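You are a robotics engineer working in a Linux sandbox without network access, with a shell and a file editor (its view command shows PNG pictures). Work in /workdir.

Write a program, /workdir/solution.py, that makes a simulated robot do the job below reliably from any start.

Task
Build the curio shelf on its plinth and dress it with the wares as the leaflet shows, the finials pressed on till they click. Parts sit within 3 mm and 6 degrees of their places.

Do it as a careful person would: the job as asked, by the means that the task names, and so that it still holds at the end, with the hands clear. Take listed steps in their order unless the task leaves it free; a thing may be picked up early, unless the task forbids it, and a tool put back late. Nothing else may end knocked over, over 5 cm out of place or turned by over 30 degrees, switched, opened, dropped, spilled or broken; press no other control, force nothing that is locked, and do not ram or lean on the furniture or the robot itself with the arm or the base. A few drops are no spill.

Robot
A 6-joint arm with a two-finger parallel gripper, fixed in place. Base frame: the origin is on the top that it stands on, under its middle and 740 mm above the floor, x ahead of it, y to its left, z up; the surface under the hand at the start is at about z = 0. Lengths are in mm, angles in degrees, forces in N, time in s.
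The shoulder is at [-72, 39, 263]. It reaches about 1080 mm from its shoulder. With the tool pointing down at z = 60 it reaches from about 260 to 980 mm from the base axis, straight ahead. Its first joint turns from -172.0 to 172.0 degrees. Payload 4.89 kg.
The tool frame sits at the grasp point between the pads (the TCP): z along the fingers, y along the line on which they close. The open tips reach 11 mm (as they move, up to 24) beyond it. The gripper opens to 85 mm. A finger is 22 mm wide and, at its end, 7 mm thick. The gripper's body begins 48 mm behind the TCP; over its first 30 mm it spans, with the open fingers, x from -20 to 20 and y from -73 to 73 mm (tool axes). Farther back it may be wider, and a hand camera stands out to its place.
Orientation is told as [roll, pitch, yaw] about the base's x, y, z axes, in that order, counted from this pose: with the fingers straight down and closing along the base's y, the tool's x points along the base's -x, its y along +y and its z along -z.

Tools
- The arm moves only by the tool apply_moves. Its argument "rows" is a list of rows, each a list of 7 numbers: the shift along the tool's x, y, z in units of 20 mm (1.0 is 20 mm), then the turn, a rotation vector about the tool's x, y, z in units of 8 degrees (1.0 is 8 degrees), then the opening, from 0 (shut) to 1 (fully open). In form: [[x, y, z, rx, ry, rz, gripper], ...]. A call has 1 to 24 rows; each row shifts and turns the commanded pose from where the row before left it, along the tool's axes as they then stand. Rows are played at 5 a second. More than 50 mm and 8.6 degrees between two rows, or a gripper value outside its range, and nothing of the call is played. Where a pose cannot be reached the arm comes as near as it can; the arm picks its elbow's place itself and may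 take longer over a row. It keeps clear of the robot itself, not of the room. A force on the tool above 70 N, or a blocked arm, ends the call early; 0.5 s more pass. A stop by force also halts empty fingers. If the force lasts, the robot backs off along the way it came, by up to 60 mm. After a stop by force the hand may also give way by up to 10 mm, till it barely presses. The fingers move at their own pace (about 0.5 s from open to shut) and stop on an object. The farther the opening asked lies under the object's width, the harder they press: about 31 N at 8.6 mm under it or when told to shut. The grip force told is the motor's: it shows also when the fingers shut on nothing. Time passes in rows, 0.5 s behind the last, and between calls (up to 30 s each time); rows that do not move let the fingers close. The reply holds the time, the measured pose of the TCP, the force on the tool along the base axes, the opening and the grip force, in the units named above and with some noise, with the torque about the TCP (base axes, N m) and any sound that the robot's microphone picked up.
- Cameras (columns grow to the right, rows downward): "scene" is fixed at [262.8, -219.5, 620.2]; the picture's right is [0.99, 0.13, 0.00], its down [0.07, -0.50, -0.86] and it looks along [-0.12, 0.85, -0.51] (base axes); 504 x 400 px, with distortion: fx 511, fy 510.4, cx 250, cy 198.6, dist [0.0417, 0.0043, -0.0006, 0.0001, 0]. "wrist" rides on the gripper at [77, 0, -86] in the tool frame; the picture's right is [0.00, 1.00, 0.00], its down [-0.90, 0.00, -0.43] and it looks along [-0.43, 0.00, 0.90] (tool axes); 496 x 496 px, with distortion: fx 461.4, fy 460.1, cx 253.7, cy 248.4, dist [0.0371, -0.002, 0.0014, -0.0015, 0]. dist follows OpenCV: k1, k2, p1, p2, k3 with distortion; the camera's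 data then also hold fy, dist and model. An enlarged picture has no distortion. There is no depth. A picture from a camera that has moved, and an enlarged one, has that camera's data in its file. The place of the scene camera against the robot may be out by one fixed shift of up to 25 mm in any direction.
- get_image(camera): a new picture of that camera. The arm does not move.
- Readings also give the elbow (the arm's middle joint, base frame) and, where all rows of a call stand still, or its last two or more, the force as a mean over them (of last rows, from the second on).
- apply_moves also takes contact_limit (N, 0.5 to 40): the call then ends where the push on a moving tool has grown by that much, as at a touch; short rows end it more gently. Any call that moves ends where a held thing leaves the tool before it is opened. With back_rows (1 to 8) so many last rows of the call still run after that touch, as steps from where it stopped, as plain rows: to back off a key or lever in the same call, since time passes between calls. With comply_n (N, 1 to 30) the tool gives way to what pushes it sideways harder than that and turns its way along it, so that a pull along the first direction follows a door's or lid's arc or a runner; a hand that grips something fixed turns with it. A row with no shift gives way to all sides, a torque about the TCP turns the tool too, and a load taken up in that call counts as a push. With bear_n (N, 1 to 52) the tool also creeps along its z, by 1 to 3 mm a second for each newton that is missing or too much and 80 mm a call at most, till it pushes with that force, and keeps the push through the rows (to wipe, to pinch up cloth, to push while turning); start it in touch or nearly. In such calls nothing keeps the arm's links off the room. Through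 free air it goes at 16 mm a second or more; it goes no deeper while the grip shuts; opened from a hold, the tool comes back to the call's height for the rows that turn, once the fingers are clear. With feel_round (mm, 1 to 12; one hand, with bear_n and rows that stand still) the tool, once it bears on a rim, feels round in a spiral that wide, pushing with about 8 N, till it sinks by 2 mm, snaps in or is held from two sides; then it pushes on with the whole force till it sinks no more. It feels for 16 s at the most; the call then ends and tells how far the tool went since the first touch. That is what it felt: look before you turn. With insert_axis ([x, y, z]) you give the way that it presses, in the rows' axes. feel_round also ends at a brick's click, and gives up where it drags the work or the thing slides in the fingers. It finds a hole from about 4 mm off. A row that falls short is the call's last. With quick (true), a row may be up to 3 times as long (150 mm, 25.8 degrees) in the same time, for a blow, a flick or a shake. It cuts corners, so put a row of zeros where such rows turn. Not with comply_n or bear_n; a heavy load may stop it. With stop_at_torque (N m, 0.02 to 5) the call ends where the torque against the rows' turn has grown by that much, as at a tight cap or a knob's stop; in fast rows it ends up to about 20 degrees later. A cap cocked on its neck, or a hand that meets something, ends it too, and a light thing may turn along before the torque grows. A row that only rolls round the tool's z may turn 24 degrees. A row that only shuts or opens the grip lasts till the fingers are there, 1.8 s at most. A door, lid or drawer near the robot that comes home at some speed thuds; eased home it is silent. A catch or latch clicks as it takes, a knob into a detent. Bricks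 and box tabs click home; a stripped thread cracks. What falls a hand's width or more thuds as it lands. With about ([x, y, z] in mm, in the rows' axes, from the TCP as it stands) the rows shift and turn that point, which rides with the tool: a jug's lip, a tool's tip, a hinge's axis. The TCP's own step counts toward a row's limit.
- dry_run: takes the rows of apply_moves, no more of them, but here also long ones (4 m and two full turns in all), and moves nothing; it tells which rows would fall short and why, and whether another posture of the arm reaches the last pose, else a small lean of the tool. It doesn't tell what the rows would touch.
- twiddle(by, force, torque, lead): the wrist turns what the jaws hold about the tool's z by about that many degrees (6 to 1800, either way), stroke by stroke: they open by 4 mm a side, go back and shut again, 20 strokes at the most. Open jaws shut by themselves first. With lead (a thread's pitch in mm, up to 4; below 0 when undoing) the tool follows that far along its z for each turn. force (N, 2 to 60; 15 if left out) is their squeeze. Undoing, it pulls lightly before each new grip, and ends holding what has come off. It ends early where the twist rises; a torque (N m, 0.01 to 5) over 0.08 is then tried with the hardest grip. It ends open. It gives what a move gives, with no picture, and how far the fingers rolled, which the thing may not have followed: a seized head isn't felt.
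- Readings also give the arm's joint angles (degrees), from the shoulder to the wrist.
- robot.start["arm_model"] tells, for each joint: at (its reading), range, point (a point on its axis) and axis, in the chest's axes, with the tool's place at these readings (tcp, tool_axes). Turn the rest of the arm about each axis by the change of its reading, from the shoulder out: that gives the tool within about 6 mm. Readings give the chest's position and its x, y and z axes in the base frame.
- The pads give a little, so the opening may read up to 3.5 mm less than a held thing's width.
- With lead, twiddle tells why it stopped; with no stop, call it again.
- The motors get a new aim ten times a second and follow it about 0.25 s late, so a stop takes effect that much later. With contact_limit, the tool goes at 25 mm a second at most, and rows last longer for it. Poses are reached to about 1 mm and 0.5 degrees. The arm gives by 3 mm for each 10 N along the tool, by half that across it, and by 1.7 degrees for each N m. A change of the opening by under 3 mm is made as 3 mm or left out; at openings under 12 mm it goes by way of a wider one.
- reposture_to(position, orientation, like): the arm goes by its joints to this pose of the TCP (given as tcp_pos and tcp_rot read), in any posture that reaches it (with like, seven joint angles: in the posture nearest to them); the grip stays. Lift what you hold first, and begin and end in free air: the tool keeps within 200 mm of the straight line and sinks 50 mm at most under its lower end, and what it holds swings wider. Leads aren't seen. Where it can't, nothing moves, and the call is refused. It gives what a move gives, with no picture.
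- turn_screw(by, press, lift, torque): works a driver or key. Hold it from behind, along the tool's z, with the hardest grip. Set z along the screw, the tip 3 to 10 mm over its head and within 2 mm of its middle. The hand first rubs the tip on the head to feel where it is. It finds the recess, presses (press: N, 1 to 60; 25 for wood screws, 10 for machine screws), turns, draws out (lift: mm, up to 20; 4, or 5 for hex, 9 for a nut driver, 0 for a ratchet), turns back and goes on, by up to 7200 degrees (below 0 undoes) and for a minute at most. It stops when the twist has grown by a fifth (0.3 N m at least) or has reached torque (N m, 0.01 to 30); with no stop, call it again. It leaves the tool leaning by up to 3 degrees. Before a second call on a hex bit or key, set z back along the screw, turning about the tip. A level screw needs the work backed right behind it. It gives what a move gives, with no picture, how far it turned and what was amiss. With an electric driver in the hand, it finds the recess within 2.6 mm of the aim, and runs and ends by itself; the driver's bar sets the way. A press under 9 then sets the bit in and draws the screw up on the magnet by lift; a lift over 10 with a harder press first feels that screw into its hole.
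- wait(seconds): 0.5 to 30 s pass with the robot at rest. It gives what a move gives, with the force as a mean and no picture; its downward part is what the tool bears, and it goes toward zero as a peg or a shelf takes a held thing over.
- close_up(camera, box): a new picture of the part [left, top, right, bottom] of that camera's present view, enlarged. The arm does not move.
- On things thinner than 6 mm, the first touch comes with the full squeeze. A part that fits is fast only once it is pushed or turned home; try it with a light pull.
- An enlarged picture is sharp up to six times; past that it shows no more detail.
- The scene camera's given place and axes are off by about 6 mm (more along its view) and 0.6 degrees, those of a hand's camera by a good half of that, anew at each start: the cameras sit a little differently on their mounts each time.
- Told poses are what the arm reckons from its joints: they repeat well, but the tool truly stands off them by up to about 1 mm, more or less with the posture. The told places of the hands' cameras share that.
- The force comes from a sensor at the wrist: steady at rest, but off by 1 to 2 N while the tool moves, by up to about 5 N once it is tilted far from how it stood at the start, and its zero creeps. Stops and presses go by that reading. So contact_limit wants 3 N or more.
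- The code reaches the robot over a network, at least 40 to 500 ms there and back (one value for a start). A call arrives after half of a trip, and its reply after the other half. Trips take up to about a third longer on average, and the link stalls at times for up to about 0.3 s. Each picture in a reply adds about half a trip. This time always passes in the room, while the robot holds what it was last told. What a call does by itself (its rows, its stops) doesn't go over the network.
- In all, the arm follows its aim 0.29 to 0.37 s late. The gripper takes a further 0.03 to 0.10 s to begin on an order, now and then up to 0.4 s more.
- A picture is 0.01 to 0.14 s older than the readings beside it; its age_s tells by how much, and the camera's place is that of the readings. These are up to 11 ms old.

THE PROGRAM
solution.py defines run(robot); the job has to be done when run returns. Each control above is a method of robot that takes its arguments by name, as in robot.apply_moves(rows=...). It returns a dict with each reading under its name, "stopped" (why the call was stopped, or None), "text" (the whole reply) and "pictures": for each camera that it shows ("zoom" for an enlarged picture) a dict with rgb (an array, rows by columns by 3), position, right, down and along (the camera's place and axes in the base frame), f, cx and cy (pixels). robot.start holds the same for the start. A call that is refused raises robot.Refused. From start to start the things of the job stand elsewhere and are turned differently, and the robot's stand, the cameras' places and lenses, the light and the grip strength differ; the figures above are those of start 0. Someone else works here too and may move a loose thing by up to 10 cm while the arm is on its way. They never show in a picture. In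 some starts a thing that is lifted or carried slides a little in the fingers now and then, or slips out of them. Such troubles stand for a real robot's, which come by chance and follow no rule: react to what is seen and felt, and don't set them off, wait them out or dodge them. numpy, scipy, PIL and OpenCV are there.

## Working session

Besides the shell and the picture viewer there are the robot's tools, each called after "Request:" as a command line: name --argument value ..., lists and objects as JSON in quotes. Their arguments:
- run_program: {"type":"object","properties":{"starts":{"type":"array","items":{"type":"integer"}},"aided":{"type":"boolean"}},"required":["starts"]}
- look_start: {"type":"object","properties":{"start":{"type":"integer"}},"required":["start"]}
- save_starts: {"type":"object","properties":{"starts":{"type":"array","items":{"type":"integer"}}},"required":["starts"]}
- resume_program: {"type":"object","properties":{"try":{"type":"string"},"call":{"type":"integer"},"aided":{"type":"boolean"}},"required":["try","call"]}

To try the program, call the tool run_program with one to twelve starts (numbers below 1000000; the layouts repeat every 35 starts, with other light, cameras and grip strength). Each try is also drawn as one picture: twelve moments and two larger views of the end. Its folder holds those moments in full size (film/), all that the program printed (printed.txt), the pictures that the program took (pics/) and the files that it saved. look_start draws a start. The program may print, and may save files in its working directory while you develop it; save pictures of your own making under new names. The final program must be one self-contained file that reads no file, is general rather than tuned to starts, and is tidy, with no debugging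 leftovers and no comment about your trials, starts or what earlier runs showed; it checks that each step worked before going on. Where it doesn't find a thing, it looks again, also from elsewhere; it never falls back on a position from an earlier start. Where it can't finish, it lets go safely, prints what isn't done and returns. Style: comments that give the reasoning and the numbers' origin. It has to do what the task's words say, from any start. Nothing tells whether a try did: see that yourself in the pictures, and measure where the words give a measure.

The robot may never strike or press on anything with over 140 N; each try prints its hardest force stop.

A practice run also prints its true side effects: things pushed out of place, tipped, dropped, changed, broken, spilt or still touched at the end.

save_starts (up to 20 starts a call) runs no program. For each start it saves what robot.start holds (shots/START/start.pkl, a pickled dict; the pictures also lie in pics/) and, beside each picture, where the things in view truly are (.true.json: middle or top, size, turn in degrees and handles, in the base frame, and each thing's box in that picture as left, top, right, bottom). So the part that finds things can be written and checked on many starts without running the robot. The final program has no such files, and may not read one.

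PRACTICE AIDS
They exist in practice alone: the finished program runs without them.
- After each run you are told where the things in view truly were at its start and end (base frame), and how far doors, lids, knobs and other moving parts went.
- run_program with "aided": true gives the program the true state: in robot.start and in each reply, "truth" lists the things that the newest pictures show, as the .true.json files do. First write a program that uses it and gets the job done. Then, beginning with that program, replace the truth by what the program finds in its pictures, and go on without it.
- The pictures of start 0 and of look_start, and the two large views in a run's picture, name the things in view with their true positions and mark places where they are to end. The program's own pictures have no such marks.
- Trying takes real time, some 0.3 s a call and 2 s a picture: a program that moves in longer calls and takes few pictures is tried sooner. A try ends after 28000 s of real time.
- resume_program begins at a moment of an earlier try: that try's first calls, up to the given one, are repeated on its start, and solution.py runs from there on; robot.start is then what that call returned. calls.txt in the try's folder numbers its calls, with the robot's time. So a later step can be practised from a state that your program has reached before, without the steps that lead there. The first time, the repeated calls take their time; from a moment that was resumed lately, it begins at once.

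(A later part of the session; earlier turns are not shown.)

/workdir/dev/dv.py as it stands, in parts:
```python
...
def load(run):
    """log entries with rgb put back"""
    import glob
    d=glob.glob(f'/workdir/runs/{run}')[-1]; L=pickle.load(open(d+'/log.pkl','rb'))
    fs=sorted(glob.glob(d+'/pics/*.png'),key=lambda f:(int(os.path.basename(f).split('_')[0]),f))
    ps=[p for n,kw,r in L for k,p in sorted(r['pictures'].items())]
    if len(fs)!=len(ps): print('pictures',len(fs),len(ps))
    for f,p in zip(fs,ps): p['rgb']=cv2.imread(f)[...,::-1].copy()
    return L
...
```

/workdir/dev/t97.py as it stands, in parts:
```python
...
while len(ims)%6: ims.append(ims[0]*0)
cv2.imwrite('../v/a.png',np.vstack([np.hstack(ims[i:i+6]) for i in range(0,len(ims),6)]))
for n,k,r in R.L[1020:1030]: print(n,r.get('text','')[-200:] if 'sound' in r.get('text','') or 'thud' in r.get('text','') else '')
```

Request:
run_program --starts '[300,301,302,303,304,305,306,307,308,309,310,311]'

```text
start 300: the program ran to its end; ended at 1244 s after 758 calls; force stops 0; side effects: none; picture: runs/075_start300/film.png
truly, at the start (base frame, mm): shelf plinth middle [256.0, 624.0, 11.0], turned 36.0 degrees; medium upright middle [-27.0, 510.0, 48.0], turned 46.0 degrees; medium upright middle [17.0, 556.0, 48.0], turned 46.0 degrees; tallest upright middle [-72.0, 464.0, 73.0], turned 46.0 degrees; short upright middle [39.0, 579.0, 38.0], turned 46.0 degrees; tall upright middle [-49.0, 487.0, 63.0], turned 46.0 degrees; short upright middle [-5.0, 533.0, 38.0], turned 46.0 degrees; long shelf board middle [322.0, 845.0, 5.0], turned 45.0 degrees; short shelf board middle [247.0, 884.0, 5.0], turned 45.0 degrees; top shelf board middle [153.0, 687.0, 9.0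], turned 41.0 degrees; show cup middle [283.0, 481.0, 14.0], turned 171.0 degrees; show cup middle [-101.0, 555.0, 14.0], turned 78.0 degrees; show cup middle [225.0, 409.0, 14.0], turned -43.0 degrees; bud vase middle [79.0, 473.0, 40.0], turned -180.0 degrees; show teapot middle [436.0, 837.0, 25.0], turned -138.0 degrees; show teapot lid middle [372.0, 587.0, 14.0], turned 67.0 degrees
truly, at the end (base frame, mm): shelf plinth middle [256.0, 624.0, 11.0], turned 36.0 degrees; medium upright middle [159.0, 554.0, 52.0], turned -144.0 degrees; medium upright middle [256.0, 624.0, 52.0], turned 36.0 degrees; tallest upright middle [353.0, 694.0, 77.0], turned 36.0 degrees; short upright middle [297.0, 655.0, 162.0], turned 36.0 degrees; tall upright middle [181.0, 570.0, 137.0], turned 36.0 degrees; short upright middle [275.0, 638.0, 112.0], turned 36.0 degrees; long shelf board middle [217.0, 596.0, 87.0], turned 36.0 degrees; short shelf board middle [315.0, 667.0, 137.0], turned 36.0 degrees; top shelf board middle [239.0, 612.0, 191.0], turned 36.0 degrees; show cup middle [207.0, 589.0, 33.0], turned -154.0 degrees; show cup middle [220.0, 598.0, 103.0], turned 175.0 degrees; show cup middle [327.0, 676.0, 153.0], turned -42.0 degrees; bud vase middle [306.0, 660.0, 59.0], turned 154.0 degrees; show teapot middle [234.0, 609.0, 214.0], turned 36.0 degrees; show teapot lid middle [240.0, 612.0, 243.0], turned 27.0 degrees
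Trying again: the red cup isn't where it was.
The shelf is built and dressed.

start 301: the program ran to its end; ended at 1515 s after 910 calls; force stops 0; side effects: none; picture: runs/075_start301/film.png
truly, at the start (base frame, mm): shelf plinth middle [393.0, -250.0, 11.0], turned -6.0 degrees; medium upright middle [449.0, 123.0, 48.0], turned -41.0 degrees; medium upright middle [498.0, 81.0, 48.0], turned -41.0 degrees; tallest upright middle [401.0, 164.0, 73.0], turned -41.0 degrees; short upright middle [522.0, 60.0, 38.0], turned -41.0 degrees; tall upright middle [425.0, 143.0, 63.0], turned -41.0 degrees; short upright middle [474.0, 102.0, 38.0], turned -41.0 degrees; long shelf board middle [751.0, -280.0, 5.0], turned -42.0 degrees; short shelf board middle [912.0, -250.0, 5.0], turned 123.0 degrees; top shelf board middle [645.0, -56.0, 9.0], turned -48.0 degrees; show cup middle [308.0, -27.0, 14.0], turned 14.0 degrees; show cup middle [311.0, 110.0, 14.0], turned -114.0 degrees; show cup middle [609.0, -225.0, 14.0], turned 143.0 degrees; bud vase middle [476.0, -86.0, 40.0], turned -72.0 degrees; show teapot middle [671.0, -361.0, 25.0], turned -109.0 degrees; show teapot lid middle [771.0, -477.0, 14.0], turned -15.0 degrees
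truly, at the end (base frame, mm): shelf plinth middle [393.0, -250.0, 11.0], turned -5.0 degrees; medium upright middle [273.0, -239.0, 52.0], turned 175.0 degrees; medium upright middle [393.0, -251.0, 52.0], turned -6.0 degrees; tallest upright middle [512.0, -262.0, 77.0], turned -5.0 degrees; short upright middle [444.0, -256.0, 162.0], turned -5.0 degrees; tall upright middle [301.0, -242.0, 137.0], turned -6.0 degrees; short upright middle [416.0, -253.0, 112.0], turned -5.0 degrees; long shelf board middle [345.0, -246.0, 87.0], turned -6.0 degrees; short shelf board middle [465.0, -258.0, 137.0], turned -5.0 degrees; top shelf board middle [373.0, -250.0, 191.0], turned -6.0 degrees; show cup middle [333.0, -245.0, 33.0], turned -19.0 degrees; show cup middle [350.0, -247.0, 103.0], turned -143.0 degrees; show cup middle [479.0, -260.0, 153.0], turned -2.0 degrees; bud vase middle [455.0, -257.0, 59.0], turned -74.0 degrees; show teapot middle [366.0, -249.0, 214.0], turned -6.0 degrees; show teapot lid middle [372.0, -249.0, 243.0], turned -25.0 degrees
Trying again: the long board slipped out of the fingers.
Trying again: the white cup isn't where it was.
Trying again: the left finial slipped out of the fingers.
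Trying again: there is no clear way for the arm.
The shelf is built and dressed.

start 302: the program ran to its end; ended at 1520 s after 750 calls; force stops 0; side effects: none; picture: runs/075_start302/film.png
truly, at the start (base frame, mm): shelf plinth middle [249.0, -610.0, 11.0], turned -92.0 degrees; medium upright middle [386.0, -338.0, 48.0], turned -93.0 degrees; medium upright middle [383.0, -402.0, 48.0], turned -93.0 degrees; tallest upright middle [389.0, -274.0, 73.0], turned -93.0 degrees; short upright middle [382.0, -434.0, 38.0], turned -93.0 degrees; tall upright middle [388.0, -306.0, 63.0], turned -93.0 degrees; short upright middle [385.0, -370.0, 38.0], turned -93.0 degrees; long shelf board middle [327.0, -864.0, 5.0], turned -86.0 degrees; short shelf board middle [450.0, -800.0, 5.0], turned -90.0 degrees; top shelf board middle [399.0, -602.0, 9.0], turned 105.0 degrees; show cup middle [252.0, -328.0, 14.0], turned -90.0 degrees; show cup middle [56.0, -417.0, 14.0], turned 146.0 degrees; show cup middle [492.0, -288.0, 14.0], turned 62.0 degrees; bud vase middle [206.0, -417.0, 40.0], turned 82.0 degrees; show teapot middle [211.0, -896.0, 25.0], turned -127.0 degrees; show teapot lid middle [150.0, -570.0, 14.0], turned -155.0 degrees
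truly, at the end (base frame, mm): shelf plinth middle [249.0, -610.0, 11.0], turned -92.0 degrees; medium upright middle [253.0, -490.0, 52.0], turned 88.0 degrees; medium upright middle [249.0, -610.0, 52.0], turned -92.0 degrees; tallest upright middle [246.0, -730.0, 77.0], turned -92.0 degrees; short upright middle [248.0, -661.0, 162.0], turned -92.0 degrees; tall upright middle [252.0, -518.0, 137.0], turned -91.0 degrees; long shelf board middle [251.0, -562.0, 87.0], turned -91.0 degrees; short shelf board middle [248.0, -683.0, 137.0], turned -92.0 degrees; top shelf board middle [250.0, -589.0, 191.0], turned 89.0 degrees; show cup middle [251.0, -567.0, 103.0], turned 133.0 degrees; show cup middle [247.0, -698.0, 153.0], turned -9.0 degrees; bud vase middle [247.0, -672.0, 59.0], turned 96.0 degrees; show teapot middle [250.0, -583.0, 214.0], turned -92.0 degrees; show teapot lid middle [250.0, -590.0, 243.0], turned 160.0 degrees; brass finial middle [252.0, -499.0, 204.0], turned -168.0 degrees; brass finial middle [248.0, -679.0, 204.0], turned -150.0 degrees
Trying again: the white cup doesn't seem to sit well.
The shelf is built and dressed.

start 303: the program ran to its end; ended at 1159 s after 722 calls; force stops 0; side effects: none; picture: runs/075_start303/film.png
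truly, at the start (base frame, mm): shelf plinth middle [515.0, -296.0, 11.0], turned -158.0 degrees; medium upright middle [475.0, 37.0, 48.0], turned -55.0 degrees; medium upright middle [511.0, -16.0, 48.0], turned -55.0 degrees; tallest upright middle [438.0, 90.0, 73.0], turned -55.0 degrees; short upright middle [529.0, -42.0, 38.0], turned -55.0 degrees; tall upright middle [456.0, 63.0, 63.0], turned -55.0 degrees; short upright middle [493.0, 11.0, 38.0], turned -55.0 degrees; long shelf board middle [771.0, -349.0, 5.0], turned -153.0 degrees; short shelf board middle [884.0, -247.0, 5.0], turned -45.0 degrees; top shelf board middle [705.0, -121.0, 9.0], turned -57.0 degrees; show cup middle [298.0, -234.0, 14.0], turned -135.0 degrees; show cup middle [350.0, -143.0, 14.0], turned -70.0 degrees; show cup middle [596.0, 185.0, 14.0], turned 141.0 degrees; bud vase middle [442.0, -94.0, 40.0], turned 152.0 degrees; show teapot middle [629.0, -503.0, 25.0], turned 124.0 degrees; show teapot lid middle [575.0, -426.0, 14.0], turned -5.0 degrees
truly, at the end (base frame, mm): shelf plinth middle [515.0, -296.0, 11.0], turned -158.0 degrees; medium upright middle [626.0, -251.0, 52.0], turned -158.0 degrees; medium upright middle [515.0, -296.0, 52.0], turned 22.0 degrees; tallest upright middle [405.0, -342.0, 77.0], turned 22.0 degrees; short upright middle [467.0, -315.0, 162.0], turned 22.0 degrees; tall upright middle [601.0, -261.0, 137.0], turned 22.0 degrees; short upright middle [493.0, -305.0, 112.0], turned 22.0 degrees; long shelf board middle [560.0, -278.0, 87.0], turned -158.0 degrees; short shelf board middle [448.0, -323.0, 137.0], turned -158.0 degrees; top shelf board middle [534.0, -288.0, 191.0], turned 22.0 degrees; show cup middle [571.0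, -273.0, 33.0], turned -73.0 degrees; show cup middle [556.0, -280.0, 103.0], turned -8.0 degrees; show cup middle [435.0, -330.0, 153.0], turned 144.0 degrees; bud vase middle [457.0, -319.0, 59.0], turned 54.0 degrees; show teapot middle [540.0, -286.0, 214.0], turned -158.0 degrees; show teapot lid middle [533.0, -288.0, 243.0], turned 5.0 degrees
The shelf is built and dressed.

start 304: the program ran to its end; ended at 1230 s after 725 calls; force stops 0; side effects: none; picture: runs/075_start304/film.png
truly, at the start (base frame, mm): shelf plinth middle [270.0, -488.0, 11.0], turned -83.0 degrees; medium upright middle [389.0, -195.0, 48.0], turned -87.0 degrees; medium upright middle [392.0, -259.0, 48.0], turned -87.0 degrees; tallest upright middle [386.0, -131.0, 73.0], turned -87.0 degrees; short upright middle [394.0, -291.0, 38.0], turned -87.0 degrees; tall upright middle [388.0, -163.0, 63.0], turned -87.0 degrees; short upright middle [391.0, -227.0, 38.0], turned -87.0 degrees; long shelf board middle [233.0, -811.0, 5.0], turned 141.0 degrees; short shelf board middle [466.0, -813.0, 5.0], turned -102.0 degrees; top shelf board middle [394.0, -523.0, 9.0], turned -97.0 degrees; show cup middle [294.0, -251.0, 14.0], turned 96.0 degrees; show cup middle [133.0, -232.0, 14.0], turned 81.0 degrees; show cup middle [124.0, -356.0, 14.0], turned 176.0 degrees; bud vase middle [476.0, -183.0, 40.0], turned -180.0 degrees; show teapot middle [68.0, -616.0, 25.0], turned 165.0 degrees; show teapot lid middle [109.0, -467.0, 14.0], turned -42.0 degrees
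truly, at the end (base frame, mm): shelf plinth middle [270.0, -488.0, 11.0], turned -83.0 degrees; medium upright middle [254.0, -370.0, 52.0], turned 98.0 degrees; medium upright middle [269.0, -489.0, 52.0], turned -83.0 degrees; tallest upright middle [285.0, -608.0, 77.0], turned -82.0 degrees; short upright middle [276.0, -540.0, 162.0], turned -82.0 degrees; tall upright middle [257.0, -398.0, 137.0], turned -82.0 degrees; short upright middle [272.0, -513.0, 112.0], turned -82.0 degrees; long shelf board middle [263.0, -441.0, 87.0], turned -83.0 degrees; short shelf board middle [279.0, -561.0, 137.0], turned -83.0 degrees; top shelf board middle [266.0, -469.0, 191.0], turned -82.0 degrees; show cup middle [262.0, -429.0, 33.0], turned 67.0 degrees; show cup middle [263.0, -446.0, 103.0], turned 95.0 degrees; show cup middle [280.0, -576.0, 153.0], turned -167.0 degrees; bud vase middle [277.0, -551.0, 59.0], turned 157.0 degrees; show teapot middle [266.0, -463.0, 214.0], turned -83.0 degrees; show teapot lid middle [267.0, -469.0, 243.0], turned -7.0 degrees
The shelf is built and dressed.

start 305: the program ran to its end; ended at 1144 s after 712 calls; force stops 0; side effects: none; picture: runs/075_start305/film.png
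truly, at the start (base frame, mm): shelf plinth middle [546.0, -152.0, 11.0], turned -43.0 degrees; medium upright middle [374.0, 107.0, 48.0], turned -30.0 degrees; medium upright middle [429.0, 75.0, 48.0], turned -30.0 degrees; tallest upright middle [318.0, 139.0, 73.0], turned -30.0 degrees; short upright middle [457.0, 59.0, 38.0], turned -30.0 degrees; tall upright middle [346.0, 123.0, 63.0], turned -30.0 degrees; short upright middle [402.0, 91.0, 38.0], turned -30.0 degrees; long shelf board middle [784.0, -306.0, 5.0], turned -68.0 degrees; short shelf board middle [948.0, -187.0, 5.0], turned -121.0 degrees; top shelf board middle [637.0, -23.0, 9.0], turned -43.0 degrees; show cup middle [417.0, -238.0, 14.0], turned -168.0 degrees; show cup middle [287.0, -126.0, 14.0], turned -127.0 degrees; show cup middle [544.0, 281.0, 14.0], turned -151.0 degrees; bud vase middle [234.0, -45.0, 40.0], turned -56.0 degrees; show teapot middle [533.0, -442.0, 25.0], turned 56.0 degrees; show teapot lid middle [715.0, -189.0, 14.0], turned -25.0 degrees
truly, at the end (base frame, mm): shelf plinth middle [546.0, -152.0, 11.0], turned -43.0 degrees; medium upright middle [459.0, -70.0, 52.0], turned 136.0 degrees; medium upright middle [546.0, -153.0, 52.0], turned -44.0 degrees; tallest upright middle [633.0, -234.0, 77.0], turned -43.0 degrees; short upright middle [584.0, -189.0, 162.0], turned -43.0 degrees; tall upright middle [480.0, -89.0, 137.0], turned -44.0 degrees; long shelf board middle [511.0, -120.0, 87.0], turned -44.0 degrees; short shelf board middle [599.0, -203.0, 137.0], turned -43.0 degrees; top shelf board middle [532.0, -139.0, 191.0], turned -44.0 degrees; show cup middle [503.0, -112.0, 33.0], turned -149.0 degrees; show cup middle [516.0,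 -123.0, 103.0], turned -89.0 degrees; show cup middle [611.0, -213.0, 153.0], turned 125.0 degrees; bud vase middle [592.0, -195.0, 59.0], turned 99.0 degrees; show teapot middle [527.0, -134.0, 214.0], turned -44.0 degrees; show teapot lid middle [533.0, -139.0, 243.0], turned 54.0 degrees; brass finial middle [597.0, -201.0, 204.0], turned 151.0 degrees
The shelf is built and dressed.

start 306: the program ran to its end; ended at 1171 s after 761 calls; force stops 0; side effects: none; picture: runs/075_start306/film.png
truly, at the start (base frame, mm): shelf plinth middle [603.0, -237.0, 11.0], turned -44.0 degrees; medium upright middle [460.0, 54.0, 48.0], turned -38.0 degrees; medium upright middle [510.0, 14.0, 48.0], turned -38.0 degrees; tallest upright middle [410.0, 93.0, 73.0], turned -38.0 degrees; short upright middle [535.0, -6.0, 38.0], turned -38.0 degrees; tall upright middle [435.0, 74.0, 63.0], turned -38.0 degrees; short upright middle [485.0, 34.0, 38.0], turned -38.0 degrees; long shelf board middle [875.0, -319.0, 5.0], turned -43.0 degrees; short shelf board middle [801.0, -554.0, 5.0], turned -57.0 degrees; top shelf board middle [704.0, -143.0, 9.0], turned -35.0 degrees; show cup middle [369.0, -268.0, 14.0], turned -160.0 degrees; show cup middle [447.0, -324.0, 14.0], turned 112.0 degrees; show cup middle [639.0, 168.0, 14.0], turned 43.0 degrees; bud vase middle [383.0, -151.0, 40.0], turned 30.0 degrees; show teapot middle [621.0, -601.0, 25.0], turned 179.0 degrees; show teapot lid middle [812.0, -439.0, 14.0], turned -147.0 degrees
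truly, at the end (base frame, mm): shelf plinth middle [603.0, -237.0, 11.0], turned -44.0 degrees; medium upright middle [518.0, -153.0, 52.0], turned 136.0 degrees; medium upright middle [604.0, -237.0, 52.0], turned -44.0 degrees; tallest upright middle [689.0, -321.0, 77.0], turned -45.0 degrees; short upright middle [641.0, -272.0, 162.0], turned -45.0 degrees; tall upright middle [537.0, -172.0, 137.0], turned -44.0 degrees; short upright middle [621.0, -253.0, 112.0], turned -44.0 degrees; long shelf board middle [569.0, -203.0, 87.0], turned -44.0 degrees; short shelf board middle [656.0, -287.0, 137.0], turned -45.0 degrees; top shelf board middle [589.0, -222.0, 191.0], turned -44.0 degrees; show cup middle [572.0, -206.0, 103.0], turned -71.0 degrees; show cup middle [666.0, -298.0, 153.0], turned 18.0 degrees; bud vase middle [647.0, -280.0, 59.0], turned 45.0 degrees; show teapot middle [584.0, -217.0, 214.0], turned -45.0 degrees; show teapot lid middle [589.0, -222.0, 243.0], turned -150.0 degrees; brass finial middle [654.0, -285.0, 204.0], turned 159.0 degrees
Trying again: the long board isn't where it was.
The shelf is built and dressed.

start 307: the program ran to its end; ended at 1361 s after 756 calls; force stops 0; side effects: none; picture: runs/075_start307/film.png
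truly, at the start (base frame, mm): shelf plinth middle [262.0, -525.0, 11.0], turned -99.0 degrees; medium upright middle [385.0, -234.0, 48.0], turned -90.0 degrees; medium upright middle [385.0, -298.0, 48.0], turned -90.0 degrees; tallest upright middle [385.0, -170.0, 73.0], turned -90.0 degrees; short upright middle [385.0, -330.0, 38.0], turned -90.0 degrees; tall upright middle [385.0, -202.0, 63.0], turned -90.0 degrees; short upright middle [385.0, -266.0, 38.0], turned -90.0 degrees; long shelf board middle [268.0, -797.0, 5.0], turned -117.0 degrees; short shelf board middle [397.0, -766.0, 5.0], turned -75.0 degrees; top shelf board middle [420.0, -492.0, 9.0], turned 81.0 degrees; show cup middle [468.0, -95.0, 14.0], turned 79.0 degrees; show cup middle [88.0, -237.0, 14.0], turned 24.0 degrees; show cup middle [262.0, -281.0, 14.0], turned -155.0 degrees; bud vase middle [176.0, -310.0, 40.0], turned -88.0 degrees; show teapot middle [117.0, -515.0, 25.0], turned 141.0 degrees; show teapot lid middle [70.0, -665.0, 14.0], turned 131.0 degrees
truly, at the end (base frame, mm): shelf plinth middle [262.0, -525.0, 11.0], turned -99.0 degrees; medium upright middle [280.0, -407.0, 52.0], turned 81.0 degrees; medium upright middle [262.0, -526.0, 52.0], turned -99.0 degrees; tallest upright middle [242.0, -644.0, 77.0], turned -99.0 degrees; short upright middle [254.0, -577.0, 162.0], turned -99.0 degrees; tall upright middle [275.0, -435.0, 137.0], turned -99.0 degrees; short upright middle [258.0, -549.0, 112.0], turned -99.0 degrees; long shelf board middle [269.0, -478.0, 87.0], turned -99.0 degrees; short shelf board middle [250.0, -598.0, 137.0], turned -99.0 degrees; top shelf board middle [265.0, -506.0, 191.0], turned 82.0 degrees; show cup middle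 [268.0, -483.0, 103.0], turned 9.0 degrees; show cup middle [247.0, -612.0, 153.0], turned -14.0 degrees; bud vase middle [251.0, -587.0, 59.0], turned -67.0 degrees; show teapot middle [265.0, -500.0, 214.0], turned -99.0 degrees; show teapot lid middle [264.0, -506.0, 243.0], turned 135.0 degrees; brass finial middle [252.0, -595.0, 204.0], turned -161.0 degrees
The shelf is built and dressed.

start 308: the program ran to its end; ended at 1239 s after 761 calls; force stops 0; side effects: none; picture: runs/075_start308/film.png
truly, at the start (base frame, mm): shelf plinth middle [245.0, 592.0, 11.0], turned 42.0 degrees; medium upright middle [-64.0, 506.0, 48.0], turned 38.0 degrees; medium upright middle [-13.0, 545.0, 48.0], turned 38.0 degrees; tallest upright middle [-114.0, 467.0, 73.0], turned 38.0 degrees; short upright middle [13.0, 565.0, 38.0], turned 38.0 degrees; tall upright middle [-89.0, 487.0, 63.0], turned 38.0 degrees; short upright middle [-38.0, 526.0, 38.0], turned 38.0 degrees; long shelf board middle [392.0, 830.0, 5.0], turned 21.0 degrees; short shelf board middle [279.0, 976.0, 5.0], turned 135.0 degrees; top shelf board middle [120.0, 698.0, 9.0], turned 45.0 degrees; show cup middle [228.0, 303.0, 14.0], turned 55.0 degrees; show cup middle [296.0, 373.0, 14.0], turned 148.0 degrees; show cup middle [118.0, 385.0, 14.0], turned -137.0 degrees; bud vase middle [92.0, 272.0, 40.0], turned -135.0 degrees; show teapot middle [530.0, 597.0, 25.0], turned 144.0 degrees; show teapot lid middle [363.0, 517.0, 14.0], turned 170.0 degrees
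truly, at the end (base frame, mm): shelf plinth middle [245.0, 592.0, 11.0], turned 42.0 degrees; medium upright middle [155.0, 513.0, 52.0], turned -138.0 degrees; medium upright middle [245.0, 593.0, 52.0], turned 41.0 degrees; tallest upright middle [335.0, 672.0, 77.0], turned 42.0 degrees; short upright middle [284.0, 627.0, 162.0], turned 41.0 degrees; tall upright middle [176.0, 532.0, 137.0], turned 42.0 degrees; short upright middle [263.0, 608.0, 112.0], turned 42.0 degrees; long shelf board middle [209.0, 561.0, 87.0], turned 42.0 degrees; short shelf board middle [300.0, 641.0, 137.0], turned 42.0 degrees; top shelf board middle [231.0, 579.0, 191.0], turned 41.0 degrees; show cup middle [200.0, 552.0, 33.0], turned 95.0 degrees; show cup middle [212.0, 564.0, 103.0], turned -45.0 degrees; show cup middle [311.0, 650.0, 153.0], turned -138.0 degrees; bud vase middle [291.0, 633.0, 59.0], turned -35.0 degrees; show teapot middle [225.0, 575.0, 214.0], turned 41.0 degrees; show teapot lid middle [230.0, 580.0, 243.0], turned 164.0 degrees
Trying again: the white cup isn't where it was.
The shelf is built and dressed.

start 309: the program ran to its end; ended at 1418 s after 827 calls; force stops 0; side effects: none; picture: runs/075_start309/film.png
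truly, at the start (base frame, mm): shelf plinth middle [284.0, -546.0, 11.0], turned -90.0 degrees; medium upright middle [329.0, -231.0, 48.0], turned -88.0 degrees; medium upright middle [331.0, -295.0, 48.0], turned -88.0 degrees; tallest upright middle [327.0, -167.0, 73.0], turned -88.0 degrees; short upright middle [332.0, -327.0, 38.0], turned -88.0 degrees; tall upright middle [328.0, -199.0, 63.0], turned -88.0 degrees; short upright middle [330.0, -263.0, 38.0], turned -88.0 degrees; long shelf board middle [370.0, -775.0, 5.0], turned -90.0 degrees; short shelf board middle [450.0, -750.0, 5.0], turned -90.0 degrees; top shelf board middle [429.0, -492.0, 9.0], turned -98.0 degrees; show cup middle [172.0, -526.0, 14.0], turned 49.0 degrees; show cup middle [67.0, -371.0, 14.0], turned -96.0 degrees; show cup middle [149.0, -361.0, 14.0], turned 36.0 degrees; bud vase middle [419.0, -287.0, 40.0], turned -119.0 degrees; show teapot middle [229.0, -888.0, 25.0], turned -171.0 degrees; show teapot lid middle [424.0, -907.0, 14.0], turned -118.0 degrees
truly, at the end (base frame, mm): shelf plinth middle [284.0, -546.0, 11.0], turned -90.0 degrees; medium upright middle [283.0, -426.0, 52.0], turned 90.0 degrees; medium upright middle [284.0, -546.0, 52.0], turned -90.0 degrees; tallest upright middle [284.0, -666.0, 77.0], turned -90.0 degrees; short upright middle [284.0, -598.0, 162.0], turned -90.0 degrees; tall upright middle [283.0, -454.0, 137.0], turned -89.0 degrees; short upright middle [284.0, -570.0, 112.0], turned -90.0 degrees; long shelf board middle [283.0, -498.0, 87.0], turned -90.0 degrees; short shelf board middle [285.0, -619.0, 137.0], turned -90.0 degrees; top shelf board middle [284.0, -526.0, 191.0], turned -89.0 degrees; show cup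 middle [284.0, -502.0, 103.0], turned -104.0 degrees; show cup middle [285.0, -634.0, 153.0], turned -149.0 degrees; bud vase middle [284.0, -609.0, 59.0], turned -145.0 degrees; show teapot middle [283.0, -520.0, 214.0], turned -90.0 degrees; show teapot lid middle [282.0, -526.0, 243.0], turned -166.0 degrees; brass finial middle [283.0, -436.0, 204.0], turned 109.0 degrees
Trying again: the long board isn't where it was.
Trying again: the top board slipped out of the fingers.
The shelf is built and dressed.

start 310: the program ran to its end; ended at 1116 s after 689 calls; force stops 0; side effects: none; picture: runs/075_start310/film.png
truly, at the start (base frame, mm): shelf plinth middle [547.0, -182.0, 11.0], turned -44.0 degrees; medium upright middle [431.0, 140.0, 48.0], turned -30.0 degrees; medium upright middle [486.0, 107.0, 48.0], turned -30.0 degrees; tallest upright middle [375.0, 172.0, 73.0], turned -30.0 degrees; short upright middle [513.0, 91.0, 38.0], turned -30.0 degrees; tall upright middle [403.0, 156.0, 63.0], turned -30.0 degrees; short upright middle [458.0, 123.0, 38.0], turned -30.0 degrees; long shelf board middle [785.0, -266.0, 5.0], turned -46.0 degrees; short shelf board middle [794.0, -165.0, 5.0], turned -47.0 degrees; top shelf board middle [608.0, -47.0, 9.0], turned -45.0 degrees; show cup middle [393.0, -184.0, 14.0], turned 105.0 degrees; show cup middle [330.0, -22.0, 14.0], turned 24.0 degrees; show cup middle [480.0, -277.0, 14.0], turned 12.0 degrees; bud vase middle [305.0, -128.0, 40.0], turned 47.0 degrees; show teapot middle [594.0, -455.0, 25.0], turned 18.0 degrees; show teapot lid middle [551.0, -330.0, 14.0], turned 86.0 degrees
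truly, at the end (base frame, mm): shelf plinth middle [547.0, -182.0, 11.0], turned -44.0 degrees; medium upright middle [461.0, -99.0, 52.0], turned 136.0 degrees; medium upright middle [547.0, -182.0, 52.0], turned -44.0 degrees; tallest upright middle [633.0, -265.0, 77.0], turned -44.0 degrees; short upright middle [584.0, -218.0, 162.0], turned -44.0 degrees; tall upright middle [481.0, -118.0, 137.0], turned -44.0 degrees; short upright middle [564.0, -199.0, 112.0], turned -44.0 degrees; long shelf board middle [513.0, -148.0, 87.0], turned -44.0 degrees; short shelf board middle [599.0, -233.0, 137.0], turned -44.0 degrees; top shelf board middle [533.0, -168.0, 191.0], turned -44.0 degrees; show cup middle [505.0, -141.0, 33.0], turned 122.0 degrees; show cup middle [517.0, -151.0, 103.0], turned 38.0 degrees; show cup middle [610.0, -243.0, 153.0], turned -14.0 degrees; bud vase middle [592.0, -225.0, 59.0], turned 161.0 degrees; show teapot middle [529.0, -164.0, 214.0], turned -45.0 degrees; show teapot lid middle [534.0, -169.0, 243.0], turned 50.0 degrees
The shelf is built and dressed.

start 311: the program ran to its end; ended at 1502 s after 827 calls; force stops 0; side effects: none; picture: runs/075_start311/film.png
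truly, at the start (base frame, mm): shelf plinth middle [499.0, -104.0, 11.0], turned 130.0 degrees; medium upright middle [468.0, 115.0, 48.0], turned -43.0 degrees; medium upright middle [515.0, 72.0, 48.0], turned -43.0 degrees; tallest upright middle [421.0, 159.0, 73.0], turned -43.0 degrees; short upright middle [539.0, 50.0, 38.0], turned -43.0 degrees; tall upright middle [444.0, 137.0, 63.0], turned -43.0 degrees; long shelf board middle [778.0, -264.0, 5.0], turned -49.0 degrees; short shelf board middle [813.0, -177.0, 5.0], turned -45.0 degrees; top shelf board middle [627.0, -80.0, 9.0], turned -47.0 degrees; show cup middle [349.0, -123.0, 14.0], turned 134.0 degrees; show cup middle [515.0, 226.0, 14.0], turned -83.0 degrees; show cup middle [394.0, -211.0, 14.0], turned 149.0 degrees; bud vase middle [227.0, -121.0, 40.0], turned 5.0 degrees; show teapot middle [763.0, -434.0, 25.0], turned -51.0 degrees; show teapot lid middle [525.0, -366.0, 14.0], turned 63.0 degrees; brass finial middle [656.0, -256.0, 8.0], turned -154.0 degrees
truly, at the end (base frame, mm): shelf plinth middle [499.0, -104.0, 11.0], turned 130.0 degrees; medium upright middle [578.0, -196.0, 52.0], turned 131.0 degrees; medium upright middle [500.0, -104.0, 52.0], turned -50.0 degrees; tallest upright middle [422.0, -13.0, 77.0], turned -49.0 degrees; short upright middle [467.0, -65.0, 162.0], turned -50.0 degrees; tall upright middle [560.0, -174.0, 137.0], turned -50.0 degrees; short upright middle [485.0, -86.0, 112.0], turned -49.0 degrees; long shelf board middle [531.0, -141.0, 87.0], turned 130.0 degrees; short shelf board middle [453.0, -49.0, 137.0], turned 131.0 degrees; top shelf board middle [514.0, -120.0, 191.0], turned -50.0 degrees; show cup middle [539.0, -149.0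, 33.0], turned 145.0 degrees; show cup middle [528.0, -138.0, 103.0], turned -132.0 degrees; show cup middle [443.0, -38.0, 153.0], turned 159.0 degrees; bud vase middle [459.0, -57.0, 59.0], turned -24.0 degrees; show teapot middle [517.0, -124.0, 214.0], turned 131.0 degrees; show teapot lid middle [512.0, -119.0, 243.0], turned 69.0 degrees
Trying again: the fingers met something on their way to the long board.
Trying again: the long board slipped out of the fingers.
The shelf is built and dressed.
```

```bash
cd /workdir/runs; ls 075_start300; ls 075_start300/film | head -30; cat 075_start300/printed.txt; cat ../dev/ok.py | head -50; tail -3 075_start300/calls.txt | cut -c1-300
```

```text
calls.txt
film
film.png
pics
printed.txt
solution.py
00_0s.png
01_48s.png
02_93s.png
03_144s.png
04_210s.png
05_295s.png
06_423s.png
07_580s.png
08_796s.png
09_936s.png
10_1095s.png
11_1244s.png
Trying again: the red cup isn't where it was.
The shelf is built and dressed.
"""ok.py RUNPREFIX : final errors from the truth in the log"""
import pickle,glob,sys,numpy as np
PL={'medium upright':[(-120,52),(0,52)],'tallest upright':[(120,77)],'short upright':[(24,112),(52,162)],'tall upright':[(-92,137)],'long shelf board':[(-48,87)],'short shelf board':[(73,137)],'top shelf board':[(-20,191)],'show cup':[(-60,33.5),(-44,103.5),(88,153.5)],'bud vase':[(62,59.5)],'show teapot':[(-27,214)],'show teapot lid':[(-20,243.5)],'brass finial':[(-110,203.5),(70,203.5)]}
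for d in sorted(glob.glob(f'/workdir/runs/{sys.argv[1]}*')):
    L=pickle.load(open(d+'/log.pkl','rb')); T=[(i,t) for i,(n,k,r) in enumerate(L) for t in r.get('truth') or []]
    if not T: continue
    P=[t for i,t in T if t['name']=='shelf plinth'][-1]; a=np.radians(P['turn'] if 'turn' in P else P['yaw']); ex=np.array([np.cos(a),np.sin(a)]); out=[]
    for name,pl in PL.items():
        for x,z in pl:
            c=[(i,np.array(t['centre'],float)) for i,t in T if t['name']==name]
            e=[(i,np.array([(p[:2]-P['centre'][:2])@ex-x,(p[:2]-P['centre'][:2])@(-ex[1],ex[0]),p[2]-z])) for i,p in c]
            e=[v for i,v in e if np.abs(v).max()<12]
            out.append('%s:%s'%(name.split()[-1][:3] if 'show' in name or 'b' in name[:1] else name[:5],'%.1f/%.1f'%(np.hypot(*e[-1][:2]),e[-1][2]) if e else 'NONE'))
    print(d[-11:],' '.join(out))
756 1238.4 s get_image
757 1239.5 s dry_run
758 1243.7 s apply_moves
```

```bash
cd /workdir/dev; cat > chk.py <<'E'
"""chk.py FILE : lines 'start: plinth x,y,yaw; x,y,z; ...' (teapot with its yaw as a fourth number)"""
import sys,numpy as np
PL={52:[-120,0],77:[120],112:[24],162:[52],137:[-92,73],87:[-48],191:[-20],33:[-60],103:[-44],153:[88],59:[62],214:[-26.5],243:[-20],204:[-110,70]}
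for l in open(sys.argv[1]):
    s,r=l.split(':'); R=[np.array(eval(x),float) for x in r.split(';')]; P=R[0]
    low=[p for p in R[1:] if p[2] in(52,77)]
    def loc(p,a): e=np.array([np.cos(a),np.sin(a)]); return np.array([(p[:2]-P[:2])@e,(p[:2]-P[:2])@(-e[1],e[0])])
    a=min(np.radians(P[2]+np.linspace(-.5,.5,21)),key=lambda a:sum(loc(p,a)[1]**2 for p in low))
    E=[(min(np.hypot(*(loc(p,a)-(x,0))) for x in PL[int(p[2])]),int(p[2])) for p in R[1:]]
    tp=[(p[3]-P[2]+180)%360-180 for p in R[1:] if p[2]==214]
    print(s,len(E),'listed; worst',['%.1f@z%d'%e for e in sorted(E)[::-1][:3]],'teapot turn',tp)
E
cat > e075.txt <<'E'
300:256,624,36;159,554,52;256,624,52;353,694,77;297,655,162;181,570,137;275,638,112;217,596,87;315,667,137;239,612,191;207,589,33;220,598,103;327,676,153;306,660,59;234,609,214,36;240,612,243
301:393,-250,-5;273,-239,52;393,-251,52;512,-262,77;444,-256,162;301,-242,137;416,-253,112;345,-246,87;465,-258,137;373,-250,191;333,-245,33;350,-247,103;479,-260,153;455,-257,59;366,-249,214,-6;372,-249,243
302:249,-610,-92;253,-490,52;249,-610,52;246,-730,77;248,-661,162;252,-518,137;251,-562,87;248,-683,137;250,-589,191;251,-567,103;247,-698,153;247,-672,59;250,-583,214,-92;250,-590,243;252,-499,204;248,-679,204
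303:515,-296,-158;626,-251,52;515,-296,52;405,-342,77;467,-315,162;601,-261,137;493,-305,112;560,-278,87;448,-323,137;534,-288,191;571,-273,33;556,-280,103;435,-330,153;457,-319,59;540,-286,214,-158;533,-288,243
304:270,-488,-83;254,-370,52;269,-489,52;285,-608,77;276,-540,162;257,-398,137;272,-513,112;263,-441,87;279,-561,137;266,-469,191;262,-429,33;263,-446,103;280,-576,153;277,-551,59;266,-463,214,-83;267,-469,243
305:546,-152,-43;459,-70,52;546,-153,52;633,-234,77;584,-189,162;480,-89,137;511,-120,87;599,-203,137;532,-139,191;503,-112,33;516,-123,103;611,-213,153;592,-195,59;527,-134,214,-44;533,-139,243;597,-201,204
306:603,-237,-44;518,-153,52;604,-237,52;689,-321,77;641,-272,162;537,-172,137;621,-253,112;569,-203,87;656,-287,137;589,-222,191;572,-206,103;666,-298,153;647,-280,59;584,-217,214,-45;589,-222,243;654,-285,204
307:262,-525,-99;280,-407,52;262,-526,52;242,-644,77;254,-577,162;275,-435,137;258,-549,112;269,-478,87;250,-598,137;265,-506,191;268,-483,103;247,-612,153;251,-587,59;265,-500,214,-99;264,-506,243;252,-595,204
308:245,592,42;155,513,52;245,593,52;335,672,77;284,627,162;176,532,137;263,608,112;209,561,87;300,641,137;231,579,191;200,552,33;212,564,103;311,650,153;291,633,59;225,575,214,41;230,580,243
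309:284,-546,-90;283,-426,52;284,-546,52;284,-666,77;284,-598,162;283,-454,137;284,-570,112;283,-498,87;285,-619,137;284,-526,191;284,-502,103;285,-634,153;284,-609,59;283,-520,214,-90;282,-526,243;283,-436,204
310:547,-182,-44;461,-99,52;547,-182,52;633,-265,77;584,-218,162;481,-118,137;564,-199,112;513,-148,87;599,-233,137;533,-168,191;505,-141,33;517,-151,103;610,-243,153;592,-225,59;529,-164,214,-45;534,-169,243
311:499,-104,130;578,-196,52;500,-104,52;422,-13,77;467,-65,162;560,-174,137;485,-86,112;531,-141,87;453,-49,137;514,-120,191;539,-149,33;528,-138,103;443,-38,153;459,-57,59;517,-124,214,131;512,-119,243
E
python3 chk.py e075.txt; cat > ends.py <<'E'
"""ends.py RUN : the program's last two views into the finished shelf, per start"""
import sys,glob,cv2,numpy as np,os
ims=[]
for d in sorted(glob.glob(f'/workdir/runs/{sys.argv[1]}_*')):
    fs=sorted(glob.glob(d+'/pics/*.png'),key=lambda f:int(os.path.basename(f).split('_')[0]))
    for f in fs[-2:]:
        im=cv2.resize(np.clip(cv2.imread(f)[20:420,48:448]*1.25,0,255).astype(np.uint8),(330,330),interpolation=cv2.INTER_AREA); cv2.putText(im,d[-3:],(5,20),0,.6,(255,0,0),2); ims.append(im)
while len(ims)%6: ims.append(ims[0]*0)
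cv2.imwrite('../v/a.png',np.vstack([np.hstack(ims[i:i+6]) for i in range(0,len(ims),6)]))
E
python3 ends.py 075
```

```text
300 15 listed; worst ['1.3@z162', '0.8@z191', '0.7@z214'] teapot turn [np.float64(0.0)]
301 15 listed; worst ['2.2@z153', '1.9@z191', '1.7@z214'] teapot turn [np.float64(-1.0)]
302 15 listed; worst ['1.4@z204', '1.2@z103', '1.1@z137'] teapot turn [np.float64(0.0)]
303 15 listed; worst ['1.4@z153', '1.0@z77', '1.0@z137'] teapot turn [np.float64(0.0)]
304 15 listed; worst ['2.1@z103', '1.8@z59', '1.7@z137'] teapot turn [np.float64(0.0)]
305 15 listed; worst ['2.3@z103', '1.7@z243', '1.3@z162'] teapot turn [np.float64(-1.0)]
306 15 listed; worst ['1.7@z162', '1.5@z204', '1.5@z137'] teapot turn [np.float64(-1.0)]
307 15 listed; worst ['1.8@z137', '1.7@z103', '1.7@z214'] teapot turn [np.float64(0.0)]
308 15 listed; worst ['1.3@z243', '1.2@z103', '1.0@z191'] teapot turn [np.float64(-1.0)]
309 15 listed; worst ['1.9@z243', '1.0@z59', '1.0@z214'] teapot turn [np.float64(0.0)]
310 15 listed; worst ['1.7@z103', '1.6@z243', '1.3@z33'] teapot turn [np.float64(-1.0)]
311 15 listed; worst ['2.2@z191', '1.8@z162', '1.6@z112'] teapot turn [np.float64(1.0)]
```

View /workdir/v/a.png

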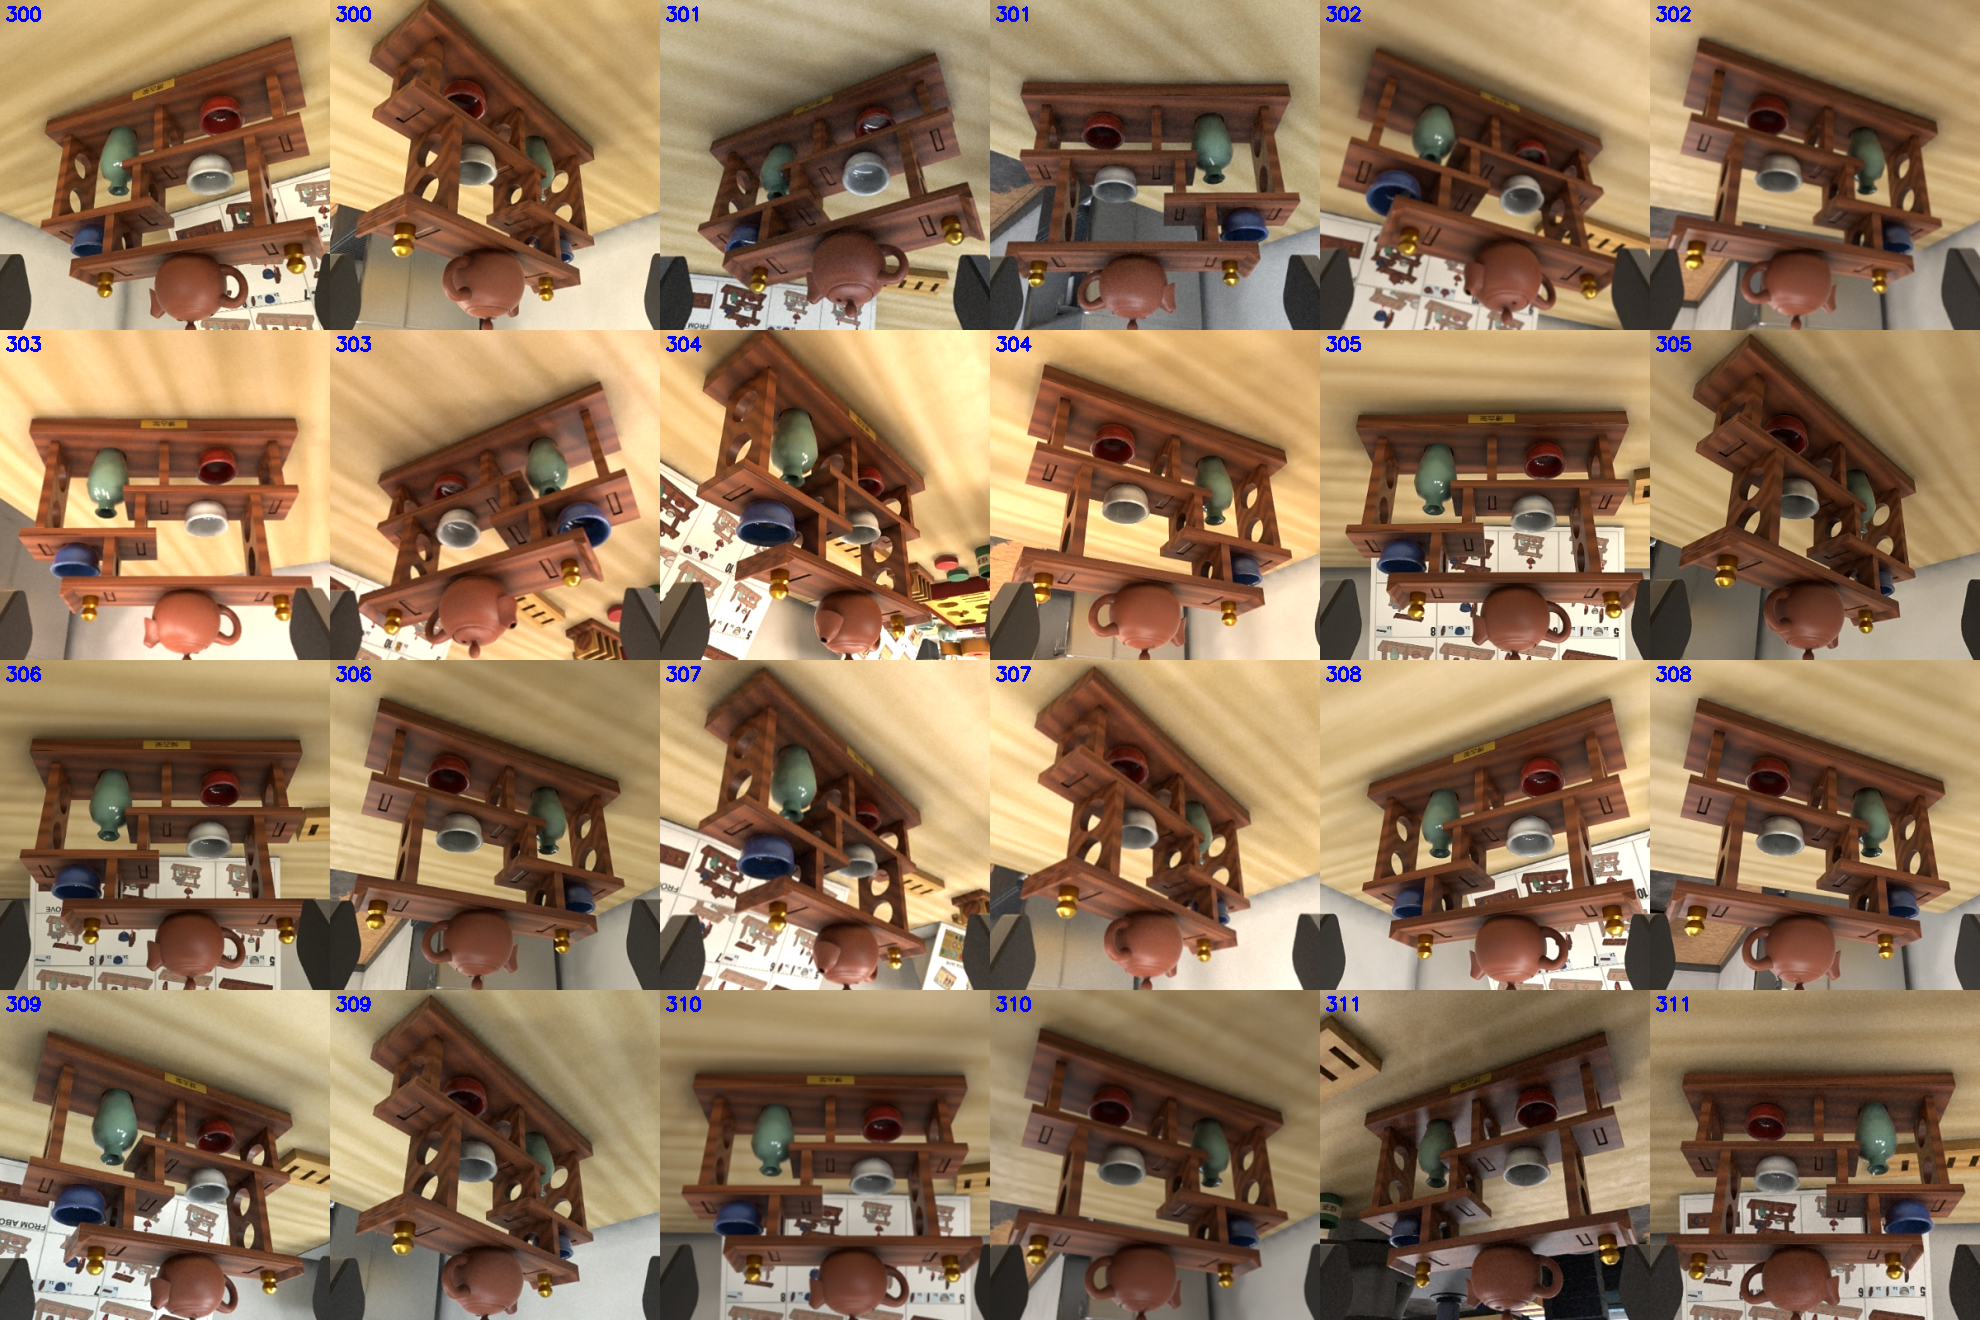

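```bash
cd /workdir/dev; cp ../solution.py ../final_075.py; sed -n 138,275p c_arm.py
```

```text
def line(A, B, step, turn_step=7.0):
    """Poses from A (left out) straight to B, at most step mm and turn_step degrees apart."""
    change = difference(A, B)
    count = int(max(np.linalg.norm(change[:3]) / step, np.linalg.norm(change[3:]) / turn_step)) + 1
    return [nudged(A, change * (i + 1) / count) for i in range(count)]


def sweep(A, B, step):
    """Like line, but blending the postures."""
    a, b = posture(A), posture(B)
    count = 1
    while True:
        poses = [from_posture(u) for u in np.linspace(a, b, count + 1)]
        changes = np.array([difference(P, Q) for P, Q in zip(poses, poses[1:])])
        excess = max(np.linalg.norm(changes[:, :3], axis=1).max() / step,
                     np.linalg.norm(changes[:, 3:], axis=1).max() / 8.2)
        if excess <= 1:
            return poses[1:]
        count = int(count * excess) + 1


def ways_up(T):
    """Ways to rise from T, for each mm of height: plumb, along the fingers, outward and inward."""
    out = unit((T[:3, 3] - WAIST) * (1, 1, 0))
    return Z, -T[:3, 2] / max(-T[2, 2], 0.5), Z + 0.6 * out, Z - 0.6 * out


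def routes(start, goal, room, room_aloft):
    """Yields the upper corners of clear ways up from start, across and down, plainest first.

    room tells the least room along a list of poses. Each way is as low as leaves 18 mm across.
    """
    ends = start, goal

    @functools.cache
    def top(end, *rise):
        return from_posture(posture(shift(*rise) @ ends[end]))

    @functools.cache
    def leads_up(end, *rise):
        return room(line(ends[end], top(end, *rise), 12)) > min(room([ends[end]]), 7) - 1

    @functools.cache
    def leads_across(a, b):
        return room_aloft(sweep(top(*a), top(*b), 14)) > 18

    for choice in sorted(itertools.product(range(4), repeat=2), key=sum):
        for height in min(start[2, 3], goal[2, 3]) + np.arange(0, 450, 25):
            a, b = ((end, *max(0, height - T[2, 3]) * ways_up(T)[choice[end]])
                    for end, T in enumerate(ends))
            if leads_across(a, a) and leads_across(b, b):
                if not (leads_up(*a) and leads_up(*b)):
                    break
                if leads_across(a, b):
                    yield top(*a), top(*b)
                    break


class Arm:
    """Moves the hand and takes pictures. aim is the commanded pose, tool the measured one."""

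    def __init__(self, robot):
        self.robot, self.optics = robot, Optics()
        self.opening, self.offset, self.clicks = FULL_GAP, np.zeros(3), 0
        self.note(robot.start)
        # The TCP readings and the hand camera's told place differ by a small fixed shift.
        self.offset = self.look().tool[:3, 3] - self.tool[:3, 3]
        self.note(robot.start)
        self.aim = self.tool

    def note(self, reply):
        roll, pitch, yaw = reply["tcp_rot"]
        self.tool = (pose(reply["tcp_pos"] + self.offset) @ turn(Z, yaw) @ turn(Y, pitch)
                     @ turn(X, roll) @ hand_pose((0, 0, 0), 0))
        self.gap, self.text = reply["finger_gap"], reply["text"]
        self.force = np.array(reply.get("mean force", reply["ft_force"]))
        self.clicks += "snap" in str(reply.get("heard"))

    def rows(self, poses):
        changes = [difference(A, B) for A, B in zip([self.aim] + poses, poses)]
        return [[*map(float, c / (20, 20, 20, 8, 8, 8)), float(self.opening / FULL_GAP)]
                for c in changes]

    def reaches(self, poses):
        """Whether the arm can go straight from one of these poses to the next, by a dry run."""
        try:
            return "fall short" not in self.robot.dry_run(rows=self.rows(poses))["text"]
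        except self.robot.Refused:      # too long to be tried at once; the move itself will tell
            return True

    def play(self, poses, **options):
        """Goes through the poses, a row each. Returns why it stopped short, or None."""
        for first in range(0, len(poses), 24):
            chunk = poses[first:first + 24]
            try:
                reply = self.robot.apply_moves(rows=self.rows(chunk), **options)
            except self.robot.Refused as refusal:
                return str(refusal)
            self.note(reply)
            stop = reply["stopped"] or ("out of reach" if "out of reach" in self.text else None)
            self.aim = self.tool if stop else chunk[-1]
            if stop:
                return stop
        # Rows are relative, so small errors in the aim would add up. In free air the hand rests
        # within 0.7 mm of the true aim: move the reckoning halfway there.
        if np.linalg.norm(self.force) < 3:
            self.aim = nudged(self.aim, 0.5 * difference(self.aim, self.tool))
        return None

    def set_fingers(self, opening):
        self.opening = float(np.clip(opening, 0, FULL_GAP))
        return self.play([self.aim] * 3)

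    def look(self, shape=None, T=None):
        """A hand camera picture; enlarged round a shape at pose T, if that is small in it."""
        reply = None
        if shape is not None:
            local = carry(inverse(self.tool @ MOUNT) @ T, shape.corners)
            pixels = local[:, :2] / np.maximum(local[:, 2:], 20) * FOCAL + PICTURE / 2
            low, high = np.clip([pixels.min(0), pixels.max(0)], 0, PICTURE)
            # Keep 15 mm of the surroundings in the picture; past 4 times there is no more to gain.
            margin = 15 * FOCAL / max(local[:, 2].mean(), 20)
            half = max((high - low).max() / 2 + margin, PICTURE / 8)
            if half < 0.42 * PICTURE:
                x, y = np.clip((low + high) / 2, half, PICTURE - half)
                box = [int(v) for v in (x - half, y - half, x + half, y + half)]
                reply = self.robot.close_up(camera="wrist", box=box)["pictures"]["zoom"]
        if reply is None:
            reply = self.robot.get_image(camera="wrist")["pictures"]["wrist"]
        return View(reply, self.gap, self.optics)


def look_pose(point, yaw, distance, lean=0.0):
    """The hand's pose that has point in the middle of the picture, at that distance."""
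    T = hand_pose((0, 0, 0), yaw, lean)
    return pose(point - carry(T @ MOUNT, distance * Z)) @ T
```

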